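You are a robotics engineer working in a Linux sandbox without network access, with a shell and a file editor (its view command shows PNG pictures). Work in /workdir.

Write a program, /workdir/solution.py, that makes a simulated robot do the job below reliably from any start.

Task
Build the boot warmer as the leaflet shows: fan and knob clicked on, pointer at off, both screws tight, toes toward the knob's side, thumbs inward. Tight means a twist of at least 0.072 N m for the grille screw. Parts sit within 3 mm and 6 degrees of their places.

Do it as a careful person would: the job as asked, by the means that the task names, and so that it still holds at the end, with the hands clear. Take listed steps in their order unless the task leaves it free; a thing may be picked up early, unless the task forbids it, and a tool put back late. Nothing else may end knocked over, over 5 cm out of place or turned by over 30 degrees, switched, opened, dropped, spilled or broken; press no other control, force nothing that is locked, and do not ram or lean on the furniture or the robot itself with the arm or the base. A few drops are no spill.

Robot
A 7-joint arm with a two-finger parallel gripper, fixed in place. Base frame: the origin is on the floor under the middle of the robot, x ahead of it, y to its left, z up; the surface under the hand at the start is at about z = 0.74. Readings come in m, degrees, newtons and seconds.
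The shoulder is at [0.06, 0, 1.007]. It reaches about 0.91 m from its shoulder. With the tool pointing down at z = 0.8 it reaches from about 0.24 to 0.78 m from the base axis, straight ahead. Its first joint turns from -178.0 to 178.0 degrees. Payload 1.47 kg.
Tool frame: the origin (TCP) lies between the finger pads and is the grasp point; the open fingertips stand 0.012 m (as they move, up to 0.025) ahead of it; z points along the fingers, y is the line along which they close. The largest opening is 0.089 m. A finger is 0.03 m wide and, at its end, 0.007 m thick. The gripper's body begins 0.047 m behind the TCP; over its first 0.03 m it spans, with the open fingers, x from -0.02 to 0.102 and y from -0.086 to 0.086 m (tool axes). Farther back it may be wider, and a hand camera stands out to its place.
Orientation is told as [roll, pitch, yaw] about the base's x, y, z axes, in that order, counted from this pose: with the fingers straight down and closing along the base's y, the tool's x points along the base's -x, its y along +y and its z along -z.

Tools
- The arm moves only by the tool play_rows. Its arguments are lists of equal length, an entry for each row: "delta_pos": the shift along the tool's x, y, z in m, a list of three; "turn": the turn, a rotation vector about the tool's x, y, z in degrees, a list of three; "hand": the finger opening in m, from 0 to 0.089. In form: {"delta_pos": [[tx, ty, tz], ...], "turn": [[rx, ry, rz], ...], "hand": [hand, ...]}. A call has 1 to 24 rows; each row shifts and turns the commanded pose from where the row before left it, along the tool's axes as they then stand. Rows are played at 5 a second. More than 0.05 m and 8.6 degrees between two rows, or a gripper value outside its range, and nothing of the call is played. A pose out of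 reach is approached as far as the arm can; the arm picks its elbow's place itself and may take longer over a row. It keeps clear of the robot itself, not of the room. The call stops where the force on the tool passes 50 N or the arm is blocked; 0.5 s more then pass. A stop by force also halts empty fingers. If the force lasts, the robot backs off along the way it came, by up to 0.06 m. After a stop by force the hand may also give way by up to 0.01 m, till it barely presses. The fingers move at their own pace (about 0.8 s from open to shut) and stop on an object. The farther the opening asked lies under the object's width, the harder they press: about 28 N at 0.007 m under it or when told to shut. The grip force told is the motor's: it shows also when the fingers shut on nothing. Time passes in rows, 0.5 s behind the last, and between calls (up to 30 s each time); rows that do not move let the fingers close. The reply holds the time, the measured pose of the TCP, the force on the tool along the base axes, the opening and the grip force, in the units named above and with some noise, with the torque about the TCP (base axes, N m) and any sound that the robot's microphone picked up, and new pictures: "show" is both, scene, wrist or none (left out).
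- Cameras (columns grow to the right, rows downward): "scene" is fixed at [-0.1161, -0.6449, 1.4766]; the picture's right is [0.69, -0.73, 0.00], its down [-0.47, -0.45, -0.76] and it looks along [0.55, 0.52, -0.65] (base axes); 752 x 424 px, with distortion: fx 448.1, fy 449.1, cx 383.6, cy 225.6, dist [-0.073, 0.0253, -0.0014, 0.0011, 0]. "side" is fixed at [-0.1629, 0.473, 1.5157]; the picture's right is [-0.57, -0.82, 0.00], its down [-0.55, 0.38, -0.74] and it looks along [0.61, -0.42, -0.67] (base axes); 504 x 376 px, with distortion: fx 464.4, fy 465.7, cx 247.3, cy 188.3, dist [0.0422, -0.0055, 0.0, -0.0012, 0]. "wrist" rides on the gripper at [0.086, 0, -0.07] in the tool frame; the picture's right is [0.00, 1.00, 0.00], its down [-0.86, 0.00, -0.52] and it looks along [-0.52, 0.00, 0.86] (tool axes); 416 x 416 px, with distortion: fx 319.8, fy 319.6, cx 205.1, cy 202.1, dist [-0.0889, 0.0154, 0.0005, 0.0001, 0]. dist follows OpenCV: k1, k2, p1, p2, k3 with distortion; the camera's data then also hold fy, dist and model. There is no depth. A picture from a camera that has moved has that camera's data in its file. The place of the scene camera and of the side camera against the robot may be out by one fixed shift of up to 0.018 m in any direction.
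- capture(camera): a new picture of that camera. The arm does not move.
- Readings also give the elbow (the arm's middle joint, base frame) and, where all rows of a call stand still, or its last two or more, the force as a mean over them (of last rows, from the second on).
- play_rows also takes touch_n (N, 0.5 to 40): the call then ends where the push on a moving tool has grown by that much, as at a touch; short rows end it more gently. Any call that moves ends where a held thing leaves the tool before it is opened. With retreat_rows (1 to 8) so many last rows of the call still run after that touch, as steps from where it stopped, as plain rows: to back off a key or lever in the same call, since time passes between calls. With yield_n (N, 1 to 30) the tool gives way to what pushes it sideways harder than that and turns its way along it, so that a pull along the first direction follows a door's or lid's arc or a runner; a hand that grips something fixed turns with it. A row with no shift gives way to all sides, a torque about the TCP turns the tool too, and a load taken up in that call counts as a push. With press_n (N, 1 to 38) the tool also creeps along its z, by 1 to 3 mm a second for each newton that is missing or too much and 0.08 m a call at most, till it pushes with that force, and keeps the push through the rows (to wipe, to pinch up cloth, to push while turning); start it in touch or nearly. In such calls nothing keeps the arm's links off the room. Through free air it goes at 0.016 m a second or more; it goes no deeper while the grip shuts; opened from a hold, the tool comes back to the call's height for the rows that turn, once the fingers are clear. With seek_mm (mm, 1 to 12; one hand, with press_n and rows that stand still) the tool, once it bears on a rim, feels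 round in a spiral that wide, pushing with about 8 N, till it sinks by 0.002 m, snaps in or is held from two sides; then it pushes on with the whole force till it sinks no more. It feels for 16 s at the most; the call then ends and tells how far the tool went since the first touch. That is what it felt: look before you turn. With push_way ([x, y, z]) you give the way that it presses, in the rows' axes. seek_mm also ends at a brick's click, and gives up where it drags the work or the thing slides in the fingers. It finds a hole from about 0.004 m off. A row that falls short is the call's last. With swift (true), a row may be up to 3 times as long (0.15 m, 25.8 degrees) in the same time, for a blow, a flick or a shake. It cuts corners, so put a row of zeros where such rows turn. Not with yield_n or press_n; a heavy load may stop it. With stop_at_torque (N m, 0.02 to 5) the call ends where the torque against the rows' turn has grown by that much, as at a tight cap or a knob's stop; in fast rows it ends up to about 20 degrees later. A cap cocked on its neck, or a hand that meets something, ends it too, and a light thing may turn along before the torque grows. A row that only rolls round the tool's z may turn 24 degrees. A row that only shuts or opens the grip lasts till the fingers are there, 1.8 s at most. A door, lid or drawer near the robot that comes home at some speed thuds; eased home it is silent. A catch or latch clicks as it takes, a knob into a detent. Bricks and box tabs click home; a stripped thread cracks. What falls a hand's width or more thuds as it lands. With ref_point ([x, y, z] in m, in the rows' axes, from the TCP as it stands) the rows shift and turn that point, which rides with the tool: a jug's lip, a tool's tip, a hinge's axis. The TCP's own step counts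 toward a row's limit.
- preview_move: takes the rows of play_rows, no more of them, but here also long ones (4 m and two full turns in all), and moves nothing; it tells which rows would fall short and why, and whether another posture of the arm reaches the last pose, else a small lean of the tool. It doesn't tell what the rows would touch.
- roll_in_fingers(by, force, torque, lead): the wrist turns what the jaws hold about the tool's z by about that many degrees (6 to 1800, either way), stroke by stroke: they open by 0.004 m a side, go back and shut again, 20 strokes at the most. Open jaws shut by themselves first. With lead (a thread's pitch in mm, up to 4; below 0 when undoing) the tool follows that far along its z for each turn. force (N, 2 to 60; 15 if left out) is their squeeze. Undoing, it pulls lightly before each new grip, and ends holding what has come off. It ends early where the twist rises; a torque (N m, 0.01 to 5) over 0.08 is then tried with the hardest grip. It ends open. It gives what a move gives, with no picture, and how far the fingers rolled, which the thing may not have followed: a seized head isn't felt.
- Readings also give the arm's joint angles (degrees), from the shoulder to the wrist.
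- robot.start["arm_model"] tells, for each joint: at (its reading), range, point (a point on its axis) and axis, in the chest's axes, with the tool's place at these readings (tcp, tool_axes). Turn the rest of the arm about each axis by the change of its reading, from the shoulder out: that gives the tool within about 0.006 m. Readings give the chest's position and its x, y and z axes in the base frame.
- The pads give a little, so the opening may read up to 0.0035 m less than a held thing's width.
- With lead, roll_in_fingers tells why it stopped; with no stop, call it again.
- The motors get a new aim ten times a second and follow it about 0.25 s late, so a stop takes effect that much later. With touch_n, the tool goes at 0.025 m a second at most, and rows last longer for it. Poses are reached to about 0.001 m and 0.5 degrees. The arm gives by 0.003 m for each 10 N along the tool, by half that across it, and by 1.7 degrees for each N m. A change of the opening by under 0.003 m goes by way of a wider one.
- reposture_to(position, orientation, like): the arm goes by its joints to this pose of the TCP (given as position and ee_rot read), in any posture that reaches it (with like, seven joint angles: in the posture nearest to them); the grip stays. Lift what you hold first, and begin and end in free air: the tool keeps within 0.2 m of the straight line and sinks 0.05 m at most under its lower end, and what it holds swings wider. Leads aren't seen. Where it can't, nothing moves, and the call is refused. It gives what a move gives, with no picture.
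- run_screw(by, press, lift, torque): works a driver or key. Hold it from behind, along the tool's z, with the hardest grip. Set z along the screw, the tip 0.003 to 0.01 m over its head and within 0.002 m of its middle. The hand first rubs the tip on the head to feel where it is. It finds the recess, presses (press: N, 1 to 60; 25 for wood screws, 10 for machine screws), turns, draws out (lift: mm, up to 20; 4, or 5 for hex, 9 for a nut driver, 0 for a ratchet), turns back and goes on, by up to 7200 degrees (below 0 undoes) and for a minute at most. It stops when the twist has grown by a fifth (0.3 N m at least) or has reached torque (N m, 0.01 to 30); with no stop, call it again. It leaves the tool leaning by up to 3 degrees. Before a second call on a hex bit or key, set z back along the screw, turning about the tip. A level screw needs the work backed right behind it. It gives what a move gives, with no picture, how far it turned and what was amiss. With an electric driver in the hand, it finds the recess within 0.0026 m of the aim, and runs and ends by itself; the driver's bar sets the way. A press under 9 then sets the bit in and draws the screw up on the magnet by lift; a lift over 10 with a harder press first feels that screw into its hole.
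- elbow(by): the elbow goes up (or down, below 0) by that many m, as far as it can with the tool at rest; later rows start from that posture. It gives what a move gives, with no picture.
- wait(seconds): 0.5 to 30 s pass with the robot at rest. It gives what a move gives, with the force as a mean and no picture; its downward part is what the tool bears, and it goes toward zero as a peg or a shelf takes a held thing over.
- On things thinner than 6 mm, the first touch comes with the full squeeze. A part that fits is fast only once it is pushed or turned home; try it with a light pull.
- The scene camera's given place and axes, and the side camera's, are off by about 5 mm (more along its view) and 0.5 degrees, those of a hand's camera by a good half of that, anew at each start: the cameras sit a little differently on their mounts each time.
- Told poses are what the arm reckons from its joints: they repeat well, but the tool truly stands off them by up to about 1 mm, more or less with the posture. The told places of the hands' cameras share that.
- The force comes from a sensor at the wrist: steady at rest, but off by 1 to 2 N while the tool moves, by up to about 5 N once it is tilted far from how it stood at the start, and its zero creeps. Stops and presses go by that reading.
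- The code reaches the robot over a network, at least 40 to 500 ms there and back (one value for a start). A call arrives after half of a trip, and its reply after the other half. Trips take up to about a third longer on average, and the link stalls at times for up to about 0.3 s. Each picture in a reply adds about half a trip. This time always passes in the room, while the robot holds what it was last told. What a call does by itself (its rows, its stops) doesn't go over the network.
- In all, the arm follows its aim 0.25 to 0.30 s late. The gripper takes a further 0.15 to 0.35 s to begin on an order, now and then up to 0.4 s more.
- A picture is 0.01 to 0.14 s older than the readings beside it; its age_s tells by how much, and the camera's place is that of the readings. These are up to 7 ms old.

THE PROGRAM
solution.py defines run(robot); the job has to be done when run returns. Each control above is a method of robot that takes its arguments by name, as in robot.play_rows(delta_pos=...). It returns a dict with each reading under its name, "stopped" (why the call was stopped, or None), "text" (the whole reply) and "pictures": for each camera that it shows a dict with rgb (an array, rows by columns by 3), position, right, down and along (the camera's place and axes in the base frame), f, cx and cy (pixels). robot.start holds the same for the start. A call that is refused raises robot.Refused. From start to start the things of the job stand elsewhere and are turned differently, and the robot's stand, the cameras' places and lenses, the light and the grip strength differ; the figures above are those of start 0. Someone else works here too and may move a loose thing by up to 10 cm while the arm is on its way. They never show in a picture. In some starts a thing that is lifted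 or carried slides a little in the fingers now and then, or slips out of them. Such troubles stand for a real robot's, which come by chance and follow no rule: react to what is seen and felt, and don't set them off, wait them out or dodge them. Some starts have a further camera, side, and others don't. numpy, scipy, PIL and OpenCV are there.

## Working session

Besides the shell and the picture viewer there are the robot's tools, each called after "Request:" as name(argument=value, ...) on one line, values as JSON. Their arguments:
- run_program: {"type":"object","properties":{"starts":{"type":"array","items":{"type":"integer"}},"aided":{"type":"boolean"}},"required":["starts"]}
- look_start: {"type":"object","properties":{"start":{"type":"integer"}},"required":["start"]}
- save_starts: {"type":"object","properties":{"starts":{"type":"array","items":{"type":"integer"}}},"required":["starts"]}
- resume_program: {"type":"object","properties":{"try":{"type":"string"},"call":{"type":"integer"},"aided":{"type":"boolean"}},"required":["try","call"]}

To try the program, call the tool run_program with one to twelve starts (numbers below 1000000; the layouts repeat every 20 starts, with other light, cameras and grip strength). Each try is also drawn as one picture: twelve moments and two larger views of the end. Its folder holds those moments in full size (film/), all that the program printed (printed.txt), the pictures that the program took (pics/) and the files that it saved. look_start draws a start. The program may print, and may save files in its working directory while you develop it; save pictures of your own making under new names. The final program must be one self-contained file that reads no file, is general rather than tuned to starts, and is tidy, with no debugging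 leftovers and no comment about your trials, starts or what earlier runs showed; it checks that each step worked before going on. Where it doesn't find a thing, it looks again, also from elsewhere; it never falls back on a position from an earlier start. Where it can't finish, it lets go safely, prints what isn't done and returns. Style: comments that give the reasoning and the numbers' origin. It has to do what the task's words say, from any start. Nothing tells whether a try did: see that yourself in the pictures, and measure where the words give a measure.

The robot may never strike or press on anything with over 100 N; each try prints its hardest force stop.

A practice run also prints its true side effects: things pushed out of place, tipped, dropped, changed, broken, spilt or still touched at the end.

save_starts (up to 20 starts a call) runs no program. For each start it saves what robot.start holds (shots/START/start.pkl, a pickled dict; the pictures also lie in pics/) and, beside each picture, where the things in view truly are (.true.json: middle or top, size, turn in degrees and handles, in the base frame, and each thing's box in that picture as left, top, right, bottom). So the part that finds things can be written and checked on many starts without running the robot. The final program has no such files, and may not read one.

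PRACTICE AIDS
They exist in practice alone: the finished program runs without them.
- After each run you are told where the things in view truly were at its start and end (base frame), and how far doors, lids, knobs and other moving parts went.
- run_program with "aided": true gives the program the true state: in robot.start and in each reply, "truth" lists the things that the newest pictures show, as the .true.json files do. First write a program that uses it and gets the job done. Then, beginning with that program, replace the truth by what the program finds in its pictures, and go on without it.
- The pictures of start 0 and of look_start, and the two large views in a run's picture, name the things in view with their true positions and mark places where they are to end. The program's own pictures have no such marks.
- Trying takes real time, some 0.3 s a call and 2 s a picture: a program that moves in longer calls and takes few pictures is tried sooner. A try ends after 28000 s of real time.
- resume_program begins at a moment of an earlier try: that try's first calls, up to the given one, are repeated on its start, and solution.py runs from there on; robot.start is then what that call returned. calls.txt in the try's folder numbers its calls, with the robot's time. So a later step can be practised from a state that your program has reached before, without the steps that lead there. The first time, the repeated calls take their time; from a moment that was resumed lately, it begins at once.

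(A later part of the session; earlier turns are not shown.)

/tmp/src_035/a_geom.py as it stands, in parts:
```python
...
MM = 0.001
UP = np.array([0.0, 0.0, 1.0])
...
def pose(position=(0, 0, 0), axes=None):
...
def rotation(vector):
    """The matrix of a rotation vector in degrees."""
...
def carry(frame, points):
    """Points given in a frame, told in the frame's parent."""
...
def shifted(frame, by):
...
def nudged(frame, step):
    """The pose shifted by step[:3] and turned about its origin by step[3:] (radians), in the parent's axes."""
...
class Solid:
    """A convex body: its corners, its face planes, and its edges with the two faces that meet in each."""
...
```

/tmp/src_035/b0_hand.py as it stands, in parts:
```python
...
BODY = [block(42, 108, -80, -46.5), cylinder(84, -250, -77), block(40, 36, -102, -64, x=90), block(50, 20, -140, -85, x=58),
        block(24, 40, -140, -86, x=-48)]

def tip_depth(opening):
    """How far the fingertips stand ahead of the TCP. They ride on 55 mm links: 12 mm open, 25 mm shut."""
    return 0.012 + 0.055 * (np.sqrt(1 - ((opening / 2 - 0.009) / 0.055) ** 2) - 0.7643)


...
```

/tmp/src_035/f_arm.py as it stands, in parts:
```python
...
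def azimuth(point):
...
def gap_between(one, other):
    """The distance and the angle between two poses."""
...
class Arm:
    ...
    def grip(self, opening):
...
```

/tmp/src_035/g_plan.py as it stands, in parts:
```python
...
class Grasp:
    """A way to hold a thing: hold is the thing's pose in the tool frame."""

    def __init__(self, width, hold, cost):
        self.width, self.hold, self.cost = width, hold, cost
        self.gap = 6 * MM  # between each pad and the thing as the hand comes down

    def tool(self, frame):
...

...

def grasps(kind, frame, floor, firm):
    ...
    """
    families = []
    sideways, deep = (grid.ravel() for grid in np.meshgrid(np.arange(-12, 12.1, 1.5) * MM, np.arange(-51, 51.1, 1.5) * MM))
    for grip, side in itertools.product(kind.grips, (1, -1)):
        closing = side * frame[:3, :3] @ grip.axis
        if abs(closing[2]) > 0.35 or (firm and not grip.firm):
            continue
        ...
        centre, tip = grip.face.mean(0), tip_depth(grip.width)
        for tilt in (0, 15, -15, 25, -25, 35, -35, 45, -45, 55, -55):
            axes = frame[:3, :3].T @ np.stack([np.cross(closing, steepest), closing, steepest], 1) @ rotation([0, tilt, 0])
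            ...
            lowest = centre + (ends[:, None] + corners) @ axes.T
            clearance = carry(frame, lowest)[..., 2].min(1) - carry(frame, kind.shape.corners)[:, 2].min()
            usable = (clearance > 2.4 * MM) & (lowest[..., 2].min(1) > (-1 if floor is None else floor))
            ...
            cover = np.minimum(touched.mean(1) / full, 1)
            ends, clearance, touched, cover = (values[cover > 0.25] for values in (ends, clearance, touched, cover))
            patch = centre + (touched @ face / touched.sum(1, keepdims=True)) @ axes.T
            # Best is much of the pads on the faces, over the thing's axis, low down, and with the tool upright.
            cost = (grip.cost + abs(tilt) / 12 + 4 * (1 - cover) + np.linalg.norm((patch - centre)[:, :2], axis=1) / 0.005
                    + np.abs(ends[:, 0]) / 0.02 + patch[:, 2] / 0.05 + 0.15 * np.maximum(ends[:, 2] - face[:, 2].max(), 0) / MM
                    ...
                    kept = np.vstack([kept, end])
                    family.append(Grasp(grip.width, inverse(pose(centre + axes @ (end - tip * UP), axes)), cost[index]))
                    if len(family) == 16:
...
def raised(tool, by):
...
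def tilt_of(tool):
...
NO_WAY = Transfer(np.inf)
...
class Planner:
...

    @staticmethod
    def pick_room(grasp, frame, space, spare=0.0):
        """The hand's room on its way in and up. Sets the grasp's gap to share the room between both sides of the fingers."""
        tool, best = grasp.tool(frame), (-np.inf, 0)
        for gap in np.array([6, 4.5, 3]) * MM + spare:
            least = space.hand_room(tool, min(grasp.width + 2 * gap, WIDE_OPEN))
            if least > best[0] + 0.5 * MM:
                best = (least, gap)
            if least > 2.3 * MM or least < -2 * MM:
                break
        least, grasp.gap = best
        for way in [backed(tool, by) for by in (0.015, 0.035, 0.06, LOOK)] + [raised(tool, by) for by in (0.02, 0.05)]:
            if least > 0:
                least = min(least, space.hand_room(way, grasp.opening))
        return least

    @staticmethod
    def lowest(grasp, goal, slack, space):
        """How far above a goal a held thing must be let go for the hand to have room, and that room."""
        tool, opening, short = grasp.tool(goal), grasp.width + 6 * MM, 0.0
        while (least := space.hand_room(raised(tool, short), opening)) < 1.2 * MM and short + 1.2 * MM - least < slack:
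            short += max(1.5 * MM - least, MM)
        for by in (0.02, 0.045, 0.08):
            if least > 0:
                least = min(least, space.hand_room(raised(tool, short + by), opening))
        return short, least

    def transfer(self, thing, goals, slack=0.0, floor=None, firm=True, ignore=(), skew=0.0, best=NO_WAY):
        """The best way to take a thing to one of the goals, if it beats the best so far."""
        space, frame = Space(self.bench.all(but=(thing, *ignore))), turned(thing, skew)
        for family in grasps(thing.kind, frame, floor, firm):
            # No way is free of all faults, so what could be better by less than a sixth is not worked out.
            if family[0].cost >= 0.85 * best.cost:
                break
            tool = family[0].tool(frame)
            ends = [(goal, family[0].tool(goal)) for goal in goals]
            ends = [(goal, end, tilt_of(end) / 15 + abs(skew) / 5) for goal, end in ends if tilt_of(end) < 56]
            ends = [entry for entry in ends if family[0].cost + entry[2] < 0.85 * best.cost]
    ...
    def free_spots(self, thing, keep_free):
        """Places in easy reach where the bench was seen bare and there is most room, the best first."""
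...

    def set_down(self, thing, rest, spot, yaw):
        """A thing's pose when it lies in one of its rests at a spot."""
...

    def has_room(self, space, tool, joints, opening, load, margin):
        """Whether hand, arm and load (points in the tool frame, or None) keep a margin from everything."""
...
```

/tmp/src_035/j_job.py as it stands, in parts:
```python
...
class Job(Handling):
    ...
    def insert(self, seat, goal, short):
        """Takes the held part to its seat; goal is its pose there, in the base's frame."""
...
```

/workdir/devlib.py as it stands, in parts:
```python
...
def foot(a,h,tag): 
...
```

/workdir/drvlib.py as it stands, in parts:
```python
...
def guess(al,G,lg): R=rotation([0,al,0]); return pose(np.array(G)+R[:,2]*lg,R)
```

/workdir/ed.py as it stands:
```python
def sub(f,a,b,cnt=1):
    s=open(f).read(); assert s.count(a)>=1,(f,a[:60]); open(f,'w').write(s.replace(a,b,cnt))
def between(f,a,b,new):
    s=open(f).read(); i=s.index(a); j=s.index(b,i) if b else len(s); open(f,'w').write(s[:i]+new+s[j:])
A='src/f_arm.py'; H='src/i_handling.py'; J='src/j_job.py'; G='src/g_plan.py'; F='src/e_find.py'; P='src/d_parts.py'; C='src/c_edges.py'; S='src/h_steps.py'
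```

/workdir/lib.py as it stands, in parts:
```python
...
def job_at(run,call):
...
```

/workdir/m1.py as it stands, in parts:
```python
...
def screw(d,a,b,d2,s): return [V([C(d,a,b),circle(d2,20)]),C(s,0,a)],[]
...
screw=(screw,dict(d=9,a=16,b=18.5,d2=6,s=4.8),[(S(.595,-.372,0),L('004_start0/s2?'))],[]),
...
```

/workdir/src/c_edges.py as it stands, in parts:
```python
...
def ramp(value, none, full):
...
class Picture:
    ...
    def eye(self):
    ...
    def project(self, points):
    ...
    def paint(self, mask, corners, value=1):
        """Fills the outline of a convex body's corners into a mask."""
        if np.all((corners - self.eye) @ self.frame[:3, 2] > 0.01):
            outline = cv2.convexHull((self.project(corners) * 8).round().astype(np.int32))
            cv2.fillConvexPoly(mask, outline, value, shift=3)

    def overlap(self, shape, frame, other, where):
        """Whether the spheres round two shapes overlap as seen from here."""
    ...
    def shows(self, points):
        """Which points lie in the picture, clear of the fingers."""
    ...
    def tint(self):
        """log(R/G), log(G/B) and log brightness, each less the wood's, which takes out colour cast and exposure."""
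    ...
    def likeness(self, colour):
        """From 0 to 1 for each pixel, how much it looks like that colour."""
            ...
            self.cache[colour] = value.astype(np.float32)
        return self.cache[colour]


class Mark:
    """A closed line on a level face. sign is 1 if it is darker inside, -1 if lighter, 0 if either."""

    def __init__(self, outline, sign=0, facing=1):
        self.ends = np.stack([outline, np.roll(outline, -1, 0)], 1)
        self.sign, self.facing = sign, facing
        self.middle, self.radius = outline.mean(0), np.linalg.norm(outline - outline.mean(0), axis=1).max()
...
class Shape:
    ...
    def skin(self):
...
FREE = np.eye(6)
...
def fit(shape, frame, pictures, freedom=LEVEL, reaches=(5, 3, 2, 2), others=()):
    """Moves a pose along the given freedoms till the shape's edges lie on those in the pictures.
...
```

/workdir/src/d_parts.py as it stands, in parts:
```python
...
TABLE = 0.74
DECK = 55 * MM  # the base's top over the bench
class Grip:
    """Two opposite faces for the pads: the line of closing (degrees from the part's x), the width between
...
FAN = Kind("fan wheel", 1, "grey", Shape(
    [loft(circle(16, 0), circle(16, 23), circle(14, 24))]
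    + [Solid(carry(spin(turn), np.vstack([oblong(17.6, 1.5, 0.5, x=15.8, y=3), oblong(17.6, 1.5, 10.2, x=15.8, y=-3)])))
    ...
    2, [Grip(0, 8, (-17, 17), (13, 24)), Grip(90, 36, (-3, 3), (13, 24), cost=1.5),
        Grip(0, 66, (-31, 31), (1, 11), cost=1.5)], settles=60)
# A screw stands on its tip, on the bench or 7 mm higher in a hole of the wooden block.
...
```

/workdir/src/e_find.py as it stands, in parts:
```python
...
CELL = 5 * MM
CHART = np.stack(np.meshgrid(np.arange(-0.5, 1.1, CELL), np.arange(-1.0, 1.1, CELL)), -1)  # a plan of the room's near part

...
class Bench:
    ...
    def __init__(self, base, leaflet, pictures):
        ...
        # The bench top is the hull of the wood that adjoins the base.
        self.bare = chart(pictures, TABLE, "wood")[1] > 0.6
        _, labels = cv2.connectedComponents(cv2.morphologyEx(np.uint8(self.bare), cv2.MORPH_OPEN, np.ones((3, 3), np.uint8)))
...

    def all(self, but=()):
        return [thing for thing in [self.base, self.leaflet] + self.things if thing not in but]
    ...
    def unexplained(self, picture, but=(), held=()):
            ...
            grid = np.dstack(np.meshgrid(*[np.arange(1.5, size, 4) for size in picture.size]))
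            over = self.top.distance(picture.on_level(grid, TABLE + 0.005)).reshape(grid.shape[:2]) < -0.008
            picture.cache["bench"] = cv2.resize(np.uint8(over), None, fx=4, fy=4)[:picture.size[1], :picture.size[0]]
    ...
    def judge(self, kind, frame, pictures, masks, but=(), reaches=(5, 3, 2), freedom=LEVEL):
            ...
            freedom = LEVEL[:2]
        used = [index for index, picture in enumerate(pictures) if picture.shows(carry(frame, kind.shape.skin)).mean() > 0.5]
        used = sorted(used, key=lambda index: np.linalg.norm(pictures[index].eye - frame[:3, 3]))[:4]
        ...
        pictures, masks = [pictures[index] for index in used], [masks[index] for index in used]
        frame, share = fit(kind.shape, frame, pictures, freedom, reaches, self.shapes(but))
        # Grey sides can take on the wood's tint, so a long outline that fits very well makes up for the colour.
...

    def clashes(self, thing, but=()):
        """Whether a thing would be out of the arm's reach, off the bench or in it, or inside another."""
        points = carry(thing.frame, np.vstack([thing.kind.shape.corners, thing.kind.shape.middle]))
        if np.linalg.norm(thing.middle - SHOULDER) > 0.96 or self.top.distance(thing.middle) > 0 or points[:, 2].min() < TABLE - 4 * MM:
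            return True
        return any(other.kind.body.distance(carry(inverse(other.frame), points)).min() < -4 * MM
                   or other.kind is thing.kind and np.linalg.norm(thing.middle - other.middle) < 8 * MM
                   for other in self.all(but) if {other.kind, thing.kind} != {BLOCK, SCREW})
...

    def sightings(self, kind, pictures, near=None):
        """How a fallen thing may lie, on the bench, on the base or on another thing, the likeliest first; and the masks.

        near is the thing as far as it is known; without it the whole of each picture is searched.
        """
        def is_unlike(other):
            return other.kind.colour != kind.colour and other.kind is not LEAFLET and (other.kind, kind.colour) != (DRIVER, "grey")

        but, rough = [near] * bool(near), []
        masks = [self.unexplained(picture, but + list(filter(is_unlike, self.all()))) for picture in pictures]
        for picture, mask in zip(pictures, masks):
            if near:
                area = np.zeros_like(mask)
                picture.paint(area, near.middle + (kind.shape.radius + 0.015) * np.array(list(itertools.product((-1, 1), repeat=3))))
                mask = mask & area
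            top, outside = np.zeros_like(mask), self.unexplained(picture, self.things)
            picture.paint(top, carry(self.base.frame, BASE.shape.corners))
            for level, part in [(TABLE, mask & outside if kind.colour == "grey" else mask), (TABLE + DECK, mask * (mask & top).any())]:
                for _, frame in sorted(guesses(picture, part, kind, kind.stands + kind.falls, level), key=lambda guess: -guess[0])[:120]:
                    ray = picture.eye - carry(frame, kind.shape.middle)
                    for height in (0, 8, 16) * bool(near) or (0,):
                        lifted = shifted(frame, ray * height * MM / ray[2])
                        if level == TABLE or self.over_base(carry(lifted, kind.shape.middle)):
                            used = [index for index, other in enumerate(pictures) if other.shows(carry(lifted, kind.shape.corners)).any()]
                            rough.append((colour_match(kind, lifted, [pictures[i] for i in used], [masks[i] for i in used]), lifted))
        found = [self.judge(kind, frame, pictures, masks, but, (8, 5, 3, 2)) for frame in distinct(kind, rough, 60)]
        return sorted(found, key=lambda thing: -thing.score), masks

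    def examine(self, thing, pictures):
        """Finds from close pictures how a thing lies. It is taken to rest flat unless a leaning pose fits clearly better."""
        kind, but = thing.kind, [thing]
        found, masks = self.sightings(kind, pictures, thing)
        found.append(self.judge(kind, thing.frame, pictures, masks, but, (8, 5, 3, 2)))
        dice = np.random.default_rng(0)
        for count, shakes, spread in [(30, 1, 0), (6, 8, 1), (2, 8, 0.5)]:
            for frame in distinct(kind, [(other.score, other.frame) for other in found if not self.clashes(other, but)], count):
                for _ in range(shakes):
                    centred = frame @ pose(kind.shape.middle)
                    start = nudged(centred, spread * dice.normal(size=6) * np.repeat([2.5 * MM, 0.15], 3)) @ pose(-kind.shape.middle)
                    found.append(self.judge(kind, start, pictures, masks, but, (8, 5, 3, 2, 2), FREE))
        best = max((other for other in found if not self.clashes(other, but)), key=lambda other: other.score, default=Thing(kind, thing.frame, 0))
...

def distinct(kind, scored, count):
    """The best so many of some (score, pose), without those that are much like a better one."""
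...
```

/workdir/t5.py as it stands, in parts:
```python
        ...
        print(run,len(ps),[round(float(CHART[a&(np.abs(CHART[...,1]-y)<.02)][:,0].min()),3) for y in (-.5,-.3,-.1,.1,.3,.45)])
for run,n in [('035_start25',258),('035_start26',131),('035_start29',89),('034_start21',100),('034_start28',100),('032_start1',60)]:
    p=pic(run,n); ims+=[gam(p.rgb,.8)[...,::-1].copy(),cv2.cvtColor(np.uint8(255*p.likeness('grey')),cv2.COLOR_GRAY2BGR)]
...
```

View /workdir/v/a.png

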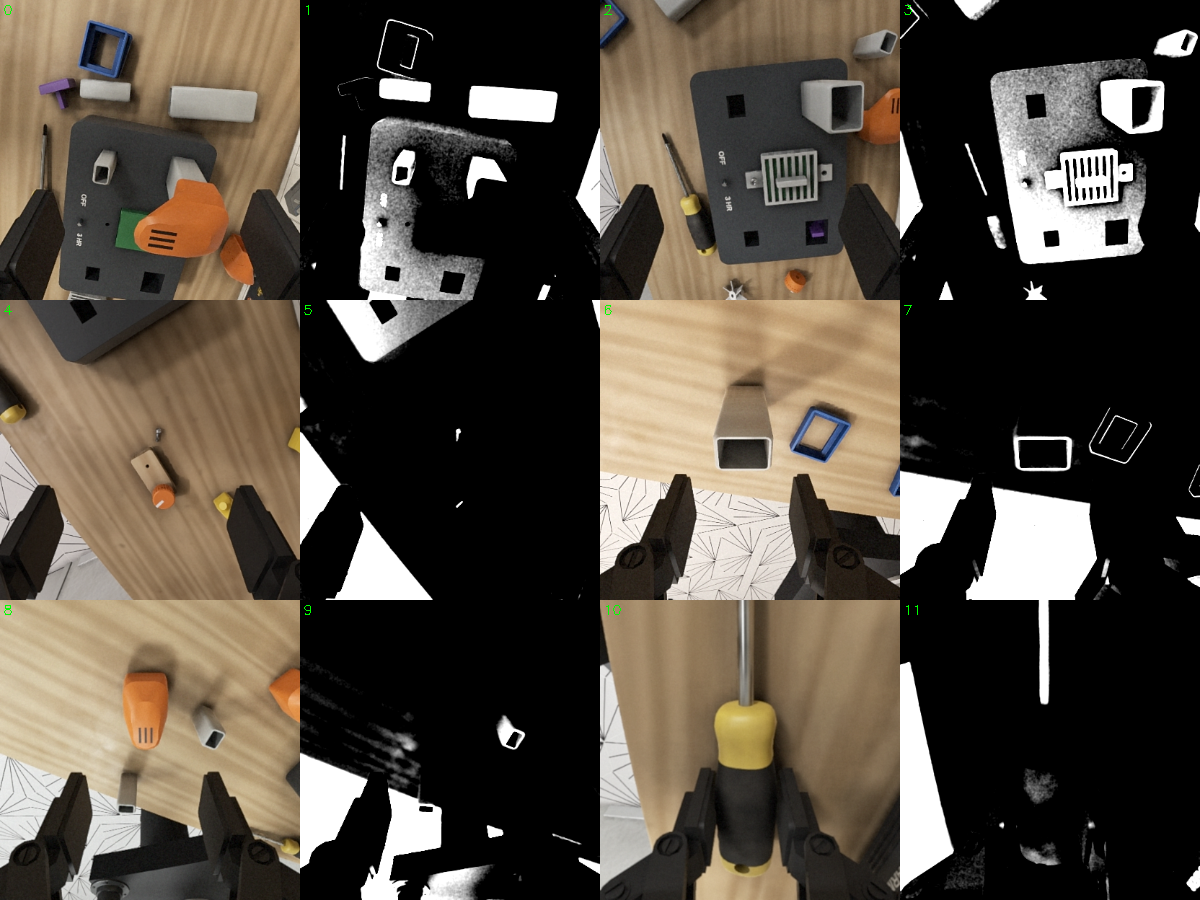

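```bash
cd /workdir && cat > /tmp/e3.py <<'E'
import sys; sys.path.insert(0,'/workdir')
from ed import *
between(F,'''        self.bare = chart(pictures''','    def all(self','''        mean, best = chart(pictures, TABLE, "wood")
        self.bare = best > 0.6
        _, labels = cv2.connectedComponents(cv2.morphologyEx(np.uint8(self.bare), cv2.MORPH_OPEN, np.ones((3, 3), np.uint8)))
        near = np.bincount(labels[np.linalg.norm(CHART - base[:2, 3], axis=2) < 0.3])
        cells = CHART[np.isin(labels, 1 + np.flatnonzero(near[1:] > 100)) & (mean > 0.55)]
        self.top = Solid([[x, y, z] for x, y in cells[ConvexHull(cells).vertices] for z in (TABLE - 1, TABLE + 1)])

''')
sub(F,'.reshape(grid.shape[:2]) < -0.008','.reshape(grid.shape[:2]) < -0.005')
between(F,'    def sightings(self','def distinct(','''    def sightings(self, kind, pictures, near=None):
        """How a fallen thing may lie, on the bench, on the base or on other things, the likeliest first; and the masks used.

        near is the thing as far as it is known; without it the whole of each picture is searched.
        """
        def is_unlike(other):
            # The driver's shaft and the fringe round blue look grey, and nearly everything has specks like a screw.
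            if kind is SCREW or kind.colour == "grey" and other.kind in (DRIVER, COLLAR):
                return other.kind in (BASE, BLOCK)
            return other.kind.colour != kind.colour and other.kind is not LEAFLET

        but, rough = [near] * bool(near), []
        masks = [self.unexplained(picture, but + list(filter(is_unlike, self.all()))) for picture in pictures]
        for picture, mask in zip(pictures, masks):
            deck = picture.covered(carry(self.base.frame, BASE.shape.corners))
            picture.discount_grey(deck)
            if near:
                mask = mask & picture.covered(near.middle + (kind.shape.radius + 0.015) * CUBE)
            for level, part in [(TABLE, mask), (TABLE + DECK, mask & deck)]:
                for _, frame in sorted(guesses(picture, part, kind, kind.stands + kind.falls, level), key=lambda guess: -guess[0])[:100]:
                    ray = picture.eye - carry(frame, kind.shape.middle)
                    for lifted in [shifted(frame, ray * height * MM / ray[2]) for height in (0, 8, 16)]:
                        if (level > TABLE) == self.over_base(carry(lifted, kind.shape.middle)):
                            rough.append((colour_match(kind, lifted, *showing(kind, lifted, pictures, masks)), lifted))
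        found = [self.judge(kind, frame, pictures, masks, but, (8, 5, 3, 2)) for frame in distinct(kind, rough, 60)]
        return sorted((thing for thing in found if not self.clashes(thing, but, 9 * MM)), key=lambda thing: -thing.score), masks

    def examine(self, thing, pictures):
        """Finds from close pictures how a thing lies. The likelier a pose, the more often it is shaken and fitted again."""
        kind, but, dice = thing.kind, [thing], np.random.default_rng(0)
        found, masks = self.sightings(kind, pictures, thing)
        found.append(self.judge(kind, thing.frame, pictures, masks, but, (8, 5, 3, 2)))
        for count, shakes, spread in [(30, 1, 0), (6, 8, 1), (2, 8, 0.5)]:
            for frame in distinct(kind, [(other.score, other.frame) for other in found], count):
                for shake in spread * dice.normal(size=(shakes, 6)) * np.repeat([2.5 * MM, 0.15], 3):
                    start = nudged(frame @ pose(kind.shape.middle), shake) @ pose(-kind.shape.middle)
                    found.append(self.judge(kind, start, pictures, masks, but, (8, 5, 3, 2, 2), FREE))
            found = [other for other in found if not self.clashes(other, but)]
        best = max(found, key=lambda other: other.score, default=Thing(kind, thing.frame, 0.0))
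        # It is taken to rest flat unless it fits clearly better when it leans.
        for rest in kind.stands + [twin for twin in twins(kind) if twin[2, 2] < 0][:1]:
            axes = Rotation.align_vectors([UP], [best.frame[:3, :3] @ rest[2, :3]])[0].as_matrix() @ best.frame[:3, :3]
            flat = pose(best.middle - axes @ kind.shape.middle, axes)
            for level in rest[2, 3] + TABLE + np.array([0, DECK] + [IN_BLOCK] * (kind is SCREW)):
                if gap_between(flat, best.frame)[1] < 12 and abs(flat[2, 3] - level) < 3.5 * MM:
                    again = self.judge(kind, shifted(flat, (level - flat[2, 3]) * UP), pictures, masks, but)
                    best = again if again.score > 0.88 * best.score else best
        thing.frame, thing.score = best.frame, best.score


def showing(kind, frame, pictures, masks):
    """The four nearest of the pictures that show a thing, and their masks."""
    used = [index for index, picture in enumerate(pictures) if picture.shows(carry(frame, kind.shape.skin[::3])).mean() > 0.5]
    used = sorted(used, key=lambda index: np.linalg.norm(pictures[index].eye - frame[:3, 3]))[:4]
    return [pictures[index] for index in used], [masks[index] for index in used]


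''')
between(F,'        used = [index for index, picture in enumerate(pictures) if picture.shows(carry(frame, kind.shape.skin)).mean() > 0.5]','        frame, share = fit(kind.shape','''        pictures, masks = showing(kind, frame, pictures, masks)
        if not pictures:
            return Thing(kind, frame, 0.0)
''')
sub(F,'def clashes(self, thing, but=()):','def clashes(self, thing, but=(), depth=4 * MM):')
sub(F,'points[:, 2].min() < TABLE - 4 * MM','points[:, 2].min() < TABLE - depth')
sub(F,'points)).min() < -4 * MM\n','points)).min() < -depth\n')
sub(F,'CHART = np.stack','CUBE = np.array(list(itertools.product((-1, 1), repeat=3)))\nCHART = np.stack')
sub(C,'''    def overlap(self''','''    def covered(self, corners):
        mask = np.zeros(self.rgb.shape[:2], np.uint8)
        self.paint(mask, corners)
        return mask

    def overlap(self''')
sub(C,'''        return self.cache[colour]

''','''        return self.cache[colour]

    def discount_grey(self, ground):
        """Where a dark grey ground lies in the picture, only what is clearly brighter counts as grey from now on."""
        light = self.tint[..., 2]
        if ground.any():
            self.likeness("grey")[(ground > 0) & (light < np.median(light[ground > 0]) + 0.45)] = 0

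''')
sub(C,'''        """Fills the outline of a convex body's corners into a mask."""
        if np.all((corners - self.eye) @ self.frame[:3, 2] > 0.01):
            outline = cv2.convexHull((self.project(corners) * 8).round().astype(np.int32))
            cv2.fillConvexPoly(mask, outline, value, shift=3)''','''        """Fills the outline of a convex body's corners into a mask."""
        if np.all((corners - self.eye) @ self.frame[:3, 2] > 0.01):
            outline = cv2.convexHull((self.project(corners) * 8).round().astype(np.int32))
            cv2.fillConvexPoly(mask, outline, value, shift=3)''')
# ---- planner
sub(G,'if abs(closing[2]) > 0.35 or','if abs(closing[2]) > 0.55 or')
sub(G,'for tilt in (0, 15, -15, 25, -25, 35, -35, 45, -45, 55, -55):','for tilt in (0, 15, -15, 25, -25, 35, -35, 45, -45, 55, -55) + (63, -63) * (not firm):')
sub(G,'if tilt_of(end) < 56]','if tilt_of(end) < (56 if firm else 66)]')
between(G,'    def set_down(self, thing, rest','    def has_room(self','''    @staticmethod
    def put_down(thing, attitudes, spot):
        """A thing's poses when it touches the bench at a spot in one of some attitudes, turned any way."""
        shape, frames = thing.kind.shape, []
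        for attitude, yaw in itertools.product(attitudes, range(0, 360, 30)):
            axes = rotation([0, 0, azimuth(spot) + yaw]) @ attitude
            frames.append(pose([*(spot - axes @ shape.middle)[:2], TABLE - (shape.corners @ axes[2]).min()], axes))
        return frames

    def to_upright(self, thing, spots, ignore=()):
        """A way to stand a fallen thing at one of some spots, or so nearly that it settles on its foot.

        The hand can turn it by about 110 degrees, so a thing that is upside down may have to be laid on its side first.
        """
        kind = thing.kind
        ends = [np.eye(3)] + [rotation([180, 0, 0])] * kind.reversible
        for lean in [*range(0, kind.settles + 1, 15)] + [75, 90] * bool(thing.lean > 115):
            leans = [rotation(side * lean * grip.axis) for grip in kind.grips for side in (1, -1)]
            attitudes = [axes @ end for axes in np.unique(np.round(leans, 9), axis=0) for end in ends]
            for spot, skew in itertools.product(spots, (0, 12, -12)):
                way = self.transfer(thing, self.put_down(thing, attitudes, spot), firm=False, ignore=ignore, skew=skew)
                if way.grasp:
                    return way
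        return NO_WAY

    def to_bench(self, thing, spots, onward=None, ignore=()):
        """A way to one of some spots, where the thing rests as it does now. onward(stand-in) tells what it would cost
        to go on from there."""
        for spot, skew in itertools.product(spots, (0, 12, -12, 24, -24)):
            left = self.put_down(thing, [thing.frame[:3, :3]], spot)
            while left and (way := self.transfer(thing, left, firm=False, ignore=ignore, skew=skew)).grasp:
                if onward is None or onward(Thing(thing.kind, way.goal)) < np.inf:
                    return way
                left = [goal for goal in left if goal is not way.goal]
        return NO_WAY

''')
E
python3 /tmp/e3.py && cat > t6.py <<'E'
from lib import *
from t4 import bench_for
# planner coverage: each rest on a free part of the bench
j=job_at('034_start21',int(sorted(glob.glob('runs/034_start21/at*.p'))[0][-6:-2])); b=j.bench; P=j.planner
rests={FAN:[(180,0),(137,90),(137,30),(90,90),(24,10)],SCREW:[(81,0),(180,0)],KNOB:[(180,0),(90,7)],COLLAR:[(180,0),(90,0)],POD:[(125,0),(106,90),(90,0),(90,90)],GRILLE:[(156,0),(150,90),(180,0)],FILTER:[(18,30),(90,0)],
 BOOT_TUBE:[(90,0),(90,90)],GLOVE_TUBE:[(90,0),(90,90)],BOOT:[(58,-90),(87,204),(87,90),(139,-90),(170,90),(118,-45)],GLOVE:[(99,90),(67,0),(85,180)]}
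for kind,L in list(rests.items())[int(sys.argv[1])::2]:
    old=b.of(kind)[0]; b.things.remove(old); spot=P.free_spots(old,[])[1]
    for tilt,az in L:
        down=rotation([0,0,az])@rotation([0,-tilt,0])@-UP; ax=Rotation.align_vectors([-UP],[down])[0].as_matrix(); out=[]; t0=time.time()
        for F in P.put_down(old,[ax],spot)[::3]:
            t=Thing(kind,F); b.things.append(t); w=P.to_upright(t,P.free_spots(t,[])[:1]); b.things.remove(t)
            out.append('--' if not w.grasp else f'{Thing(kind,w.goal).lean:.0f}(w{w.grasp.width*1e3:.0f} {tilt_of(w.grasp.tool(F)):.0f}>{tilt_of(w.grasp.tool(w.goal)):.0f} c{w.cost:.0f})')
        print(kind.name,tilt,az,*out,f'{(time.time()-t0)/4:.0f}s',flush=True)
    b.things.append(old)
E
export OMP_NUM_THREADS=1 OPENBLAS_NUM_THREADS=1; timeout 560 python3 t6.py 0 > /tmp/o0 2>&1 & timeout 560 python3 t6.py 1 > /tmp/o1 2>&1; wait; cat /tmp/o0 /tmp/o1
```

```text
fan wheel 180 0 75(w45 63>42 c16) 75(w45 63>42 c20) 75(w45 63>42 c16) 75(w45 63>42 c19) 26s
fan wheel 137 90 45(w45 40>61 c15) 45(w45 40>61 c16) 45(w45 40>61 c15) 45(w45 40>61 c15) 6s
fan wheel 137 30 45(w45 40>61 c15) 45(w45 40>61 c17) 45(w45 40>61 c19) 60(w45 32>56 c13) 8s
fan wheel 90 90 0(w16 25>65 c11) 0(w16 38>65 c11) 0(w16 25>65 c11) 0(w16 38>65 c13) 2s
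fan wheel 24 10 0(w16 24>4 c2) 0(w16 24>4 c2) 0(w16 22>9 c3) 0(w16 24>4 c2) 1s
knob 180 0 90(w32 25>65 c10) 90(w32 25>65 c10) 90(w32 25>65 c10) 90(w32 25>65 c10) 43s
knob 90 7 0(w32 26>65 c11) 0(w32 26>65 c12) 0(w32 26>65 c12) 0(w32 26>65 c11) 1s
scent pod 125 0 75(w30 0>50 c6) 30(w30 35>60 c13) 30(w30 35>60 c15) 75(w30 0>50 c6) 3s
scent pod 106 90 0(w6 63>43 c14) 15(w6 45>46 c12) 15(w6 35>56 c16) 30(w40 15>61 c11) 2s
scent pod 90 0 15(w30 15>60 c12) 0(w16 35>55 c8) 0(w16 45>45 c8) 0(w16 35>55 c11) 1s
scent pod 90 90 0(w6 25>65 c10) 0(w6 45>45 c9) 0(w6 35>55 c14) 15(w40 15>60 c12) 1s
filter pad 18 30 0(w58 16>9 c2) 0(w58 16>9 c2) 0(w58 9>16 c3) 0(w58 16>9 c2) 0s
filter pad 90 0 15(w58 45>30 c8) 15(w58 25>50 c11) 15(w58 45>30 c8) 15(w58 25>50 c11) 7s
glove tube 90 0 0(w19 45>45 c12) 0(w19 25>65 c11) 0(w19 45>45 c12) 0(w19 25>65 c10) 0s
glove tube 90 90 0(w25 25>65 c11) 0(w25 25>65 c14) 0(w25 25>65 c11) 0(w25 55>35 c13) 0s
glove nozzle 99 90 0(w52 35>64 c17) 0(w52 35>64 c19) 0(w52 35>64 c18) -- 1s
glove nozzle 67 0 0(w26 35>32 c11) 0(w26 15>52 c8) 0(w26 35>32 c8) 0(w26 35>32 c9) 1s
glove nozzle 85 180 0(w26 45>40 c11) 0(w26 25>60 c13) -- 0(w26 25>60 c13) 1s
screw 81 0 -- -- -- -- 2s
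screw 180 0 -- -- -- -- 80s
drip collar 180 0 -- -- -- -- 2s
drip collar 90 0 30(w50 0>60 c7) 15(w50 25>50 c10) 15(w50 45>30 c8) 30(w50 25>35 c7) 5s
grille 156 0 -- -- -- -- 1s
grille 150 90 60(w66 35>55 c13) 45(w66 55>50 c15) 60(w66 25>65 c12) 60(w66 35>55 c14) 5s
grille 180 0 90(w66 35>55 c12) 90(w66 45>45 c10) 90(w66 35>55 c12) 90(w66 35>55 c10) 10s
boot tube 90 0 0(w30 25>65 c10) 0(w30 25>65 c10) 0(w30 25>65 c10) 0(w30 25>65 c10) 0s
boot tube 90 90 0(w40 25>65 c11) 0(w40 25>65 c11) 0(w40 25>65 c11) 0(w40 25>65 c11) 0s
boot nozzle 58 -90 0(w47 0>58 c7) 0(w47 0>58 c7) 0(w47 0>58 c7) 0(w47 15>43 c6) 0s
boot nozzle 87 204 -- -- -- -- 0s
boot nozzle 87 90 0(w47 25>62 c12) 0(w47 25>62 c16) 0(w47 45>42 c12) -- 1s
boot nozzle 139 -90 75(w47 0>64 c7) 75(w47 0>64 c7) 75(w47 0>64 c7) 75(w47 15>49 c7) 1s
boot nozzle 170 90 75(w47 35>60 c9) 75(w47 35>60 c13) 75(w47 35>60 c12) 90(w73 36>55 c18) 3s
boot nozzle 118 -45 -- -- -- -- 0s
```

```bash
cd /workdir && cat > /tmp/e4.py <<'E'
import sys; sys.path.insert(0,'/workdir')
from ed import *
sub(P,'''        Grip(0, 66, (-31, 31), (1, 11), cost=1.5)], settles=60)''','''        Grip(0, 66, (-31, 31), (1, 11), cost=1.5),
        *[Grip(90, 66, span, (1, 11), cost=3, firm=False) for span in [(-32, -13), (13, 32)]]], settles=60)''')
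sub(G,'''    """A way to hold a thing: hold is the thing's pose in the tool frame."""

    def __init__(self, width, hold, cost):
        self.width, self.hold, self.cost = width, hold, cost
''','''    """A way to hold a thing: hold is the thing's pose in the tool frame. Where the fingertips have to come nearer
    to the bench than can be told by sight, the last of the way down, feel, is gone by touch."""

    def __init__(self, width, hold, cost, feel=0.0):
        self.width, self.hold, self.cost, self.feel = width, hold, cost, feel
''')
sub(G,'''    families = []
''','''    families, heights = [], carry(frame, kind.shape.corners)[:, 2]
    feel = 2 * MM * (np.ptp(heights) < 10 * MM)
''')
sub(G,'clearance = carry(frame, lowest)[..., 2].min(1) - carry(frame, kind.shape.corners)[:, 2].min()','clearance = carry(frame, lowest)[..., 2].min(1) - heights.min() + feel')
sub(G,'(values[cover > 0.25] for values','(values[cover > (0.25 if firm else 0.15)] for values')
sub(G,'axes)), cost[index]))','axes)), cost[index], feel))')
sub(G,'cost = (grip.cost + abs(tilt) / 12 + 4','cost = (grip.cost + abs(tilt) / 12 + ramp(abs(tilt), 50, 63) + 4')
sub(G,'tool, best = grasp.tool(frame), (-np.inf, 0)','tool, best = raised(grasp.tool(frame), grasp.feel), (-np.inf, 0)')
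sub(G,'''            ends = [(goal, end, tilt_of(end) / 15 + abs(skew) / 5) for goal, end in ends if tilt_of(end) < (56 if firm else 66)]
''','''            ends = [(goal, end, tilt_of(end) / 15 + 1.5 * ramp(tilt_of(end), 50, 65) + abs(skew) / 5) for goal, end in ends
                    if tilt_of(end) < (56 if firm else 66) and carry(end, HULL)[:, 2].min() + slack > TABLE - 0.015]
''')
sub('src/b0_hand.py','''

def tip_depth''','''HULL = Solid(np.vstack([solid.corners for solid in BODY])).corners


def tip_depth''')
sub(G,'''                way = self.transfer(thing, self.put_down(thing, attitudes, spot), firm=False, ignore=ignore, skew=skew)
''','''                goals = self.put_down(thing, attitudes, spot)
                way = self.transfer(thing, goals, 6 * MM * (lean > 60), firm=False, ignore=ignore, skew=skew)
''')
sub(G,'''            leans = [rotation(side * lean * grip.axis) for grip in kind.grips for side in (1, -1)]
            attitudes = [axes @ end for axes in np.unique(np.round(leans, 9), axis=0) for end in ends]
''','''            leans = np.unique(np.round([side * lean * axis for axis in level_axes for side in (1, -1)], 6) + 0.0, axis=0)
            attitudes = [rotation(vector) @ end for vector in leans for end in ends]
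''')
sub(G,'''        ends = [np.eye(3)] + [rotation([180, 0, 0])] * kind.reversible
''','''        ends = [np.eye(3)] + [rotation([180, 0, 0])] * kind.reversible
        level_axes = [grip.axis for grip in kind.grips if abs(thing.frame[2, :3] @ grip.axis) < 0.55]
''')
sub(G,'''        for lean in [*range(0, kind.settles + 1, 15)] + [75, 90] * bool(thing.lean > 115):''','''        for lean in [*range(0, kind.settles + 1, 15)] + [75, 90] * bool(thing.lean > 115) if level_axes else ():''')
E
python3 /tmp/e4.py && sed -i 's/(87,204)/(90,180)/' t6.py && export OMP_NUM_THREADS=1 OPENBLAS_NUM_THREADS=1; timeout 560 python3 t6.py 0 > /tmp/o0 2>&1 & timeout 560 python3 t6.py 1 > /tmp/o1 2>&1; wait; cat /tmp/o0 /tmp/o1
```

```text
fan wheel 180 0 75(w45 45>60 c18) 75(w45 45>60 c18) 75(w45 45>60 c17) 75(w45 45>60 c18) 26s
fan wheel 137 90 45(w45 40>61 c16) 45(w45 40>61 c17) 45(w45 40>61 c17) 45(w45 40>61 c16) 7s
fan wheel 137 30 45(w45 40>61 c17) 45(w45 40>61 c19) 45(w45 40>61 c20) 60(w45 32>56 c14) 8s
fan wheel 90 90 0(w16 25>65 c13) 0(w16 38>65 c13) 0(w16 25>65 c13) 0(w16 38>65 c15) 3s
fan wheel 24 10 0(w16 24>4 c2) 0(w16 24>4 c2) 0(w16 22>9 c3) 0(w16 24>4 c2) 1s
knob 180 0 75(w32 63>42 c13) 75(w32 63>42 c13) 75(w32 63>42 c14) 75(w32 63>42 c14) 26s
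knob 90 7 0(w32 26>65 c12) 0(w32 26>65 c14) 0(w32 26>65 c14) 0(w32 26>65 c12) 1s
scent pod 125 0 75(w30 0>50 c5) 30(w30 35>60 c14) 30(w30 35>60 c16) 75(w30 0>50 c5) 4s
scent pod 106 90 0(w6 63>43 c16) 15(w6 45>46 c12) 15(w6 35>56 c17) 30(w40 15>61 c13) 3s
scent pod 90 0 15(w30 15>60 c13) 0(w16 35>55 c8) 0(w16 45>45 c9) 0(w16 35>55 c12) 2s
scent pod 90 90 0(w6 35>55 c9) 0(w6 45>45 c9) 0(w6 35>55 c15) 15(w40 15>60 c13) 1s
filter pad 18 30 0(w58 16>9 c2) 0(w58 16>9 c2) 0(w58 9>16 c3) 0(w58 16>9 c2) 0s
filter pad 90 0 15(w58 45>30 c8) 15(w58 25>50 c11) 15(w58 45>30 c8) 15(w58 25>50 c11) 8s
glove tube 90 0 0(w19 45>45 c12) 0(w19 25>65 c12) 0(w19 45>45 c12) 0(w19 25>65 c11) 0s
glove tube 90 90 0(w25 25>65 c13) 0(w25 45>45 c14) 0(w25 25>65 c12) 0(w25 45>45 c13) 0s
glove nozzle 99 90 0(w52 35>64 c19) 0(w52 55>44 c18) 0(w52 35>64 c20) -- 1s
glove nozzle 67 0 0(w26 35>32 c11) 0(w26 15>52 c8) 0(w26 35>32 c8) 0(w26 35>32 c9) 1s
glove nozzle 85 180 0(w26 45>40 c11) 0(w26 25>60 c14) -- 0(w26 25>60 c14) 2s
screw 81 0 -- 0(w9 15>66 c14) 0(w9 45>36 c10) 0(w9 15>66 c14) 2s
screw 180 0 90(w5 25>65 c15) 90(w5 25>65 c15) 90(w5 25>65 c15) 90(w5 25>65 c16) 52s
drip collar 180 0 90(w50 45>45 c13) 90(w58 45>45 c14) 90(w50 45>45 c13) 90(w58 45>45 c13) 11s
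drip collar 90 0 30(w50 15>45 c6) 15(w50 25>50 c10) 15(w50 45>30 c8) 30(w50 25>35 c7) 6s
grille 156 0 75(w66 15>66 c11) 45(w66 45>66 c19) 60(w66 35>61 c17) 60(w66 35>61 c17) 9s
grille 150 90 60(w66 35>55 c13) 45(w66 55>50 c15) 60(w66 25>65 c13) 60(w66 35>55 c15) 9s
grille 180 0 75(w66 45>60 c19) 75(w66 45>60 c15) 75(w66 45>60 c18) 75(w66 45>60 c15) 16s
boot tube 90 0 0(w30 25>65 c11) 0(w30 25>65 c11) 0(w30 25>65 c11) 0(w30 25>65 c11) 0s
boot tube 90 90 0(w40 25>65 c13) 0(w40 25>65 c13) 0(w40 35>55 c11) 0(w40 25>65 c13) 1s
boot nozzle 58 -90 0(w47 15>43 c7) 0(w47 0>58 c8) 0(w47 15>43 c7) 0(w47 15>43 c7) 0s
boot nozzle 90 180 0(w73 25>65 c17) 0(w73 25>65 c16) -- 0(w73 25>65 c14) 2s
boot nozzle 87 90 0(w47 25>62 c13) 0(w47 25>62 c17) 0(w47 45>42 c12) -- 2s
boot nozzle 139 -90 75(w47 15>49 c7) 75(w47 0>64 c9) 75(w47 15>49 c7) 75(w47 15>49 c7) 1s
boot nozzle 170 90 75(w47 35>60 c10) 75(w47 35>60 c14) 75(w47 35>60 c14) 90(w73 27>65 c19) 3s
boot nozzle 118 -45 -- -- -- -- 0s
```

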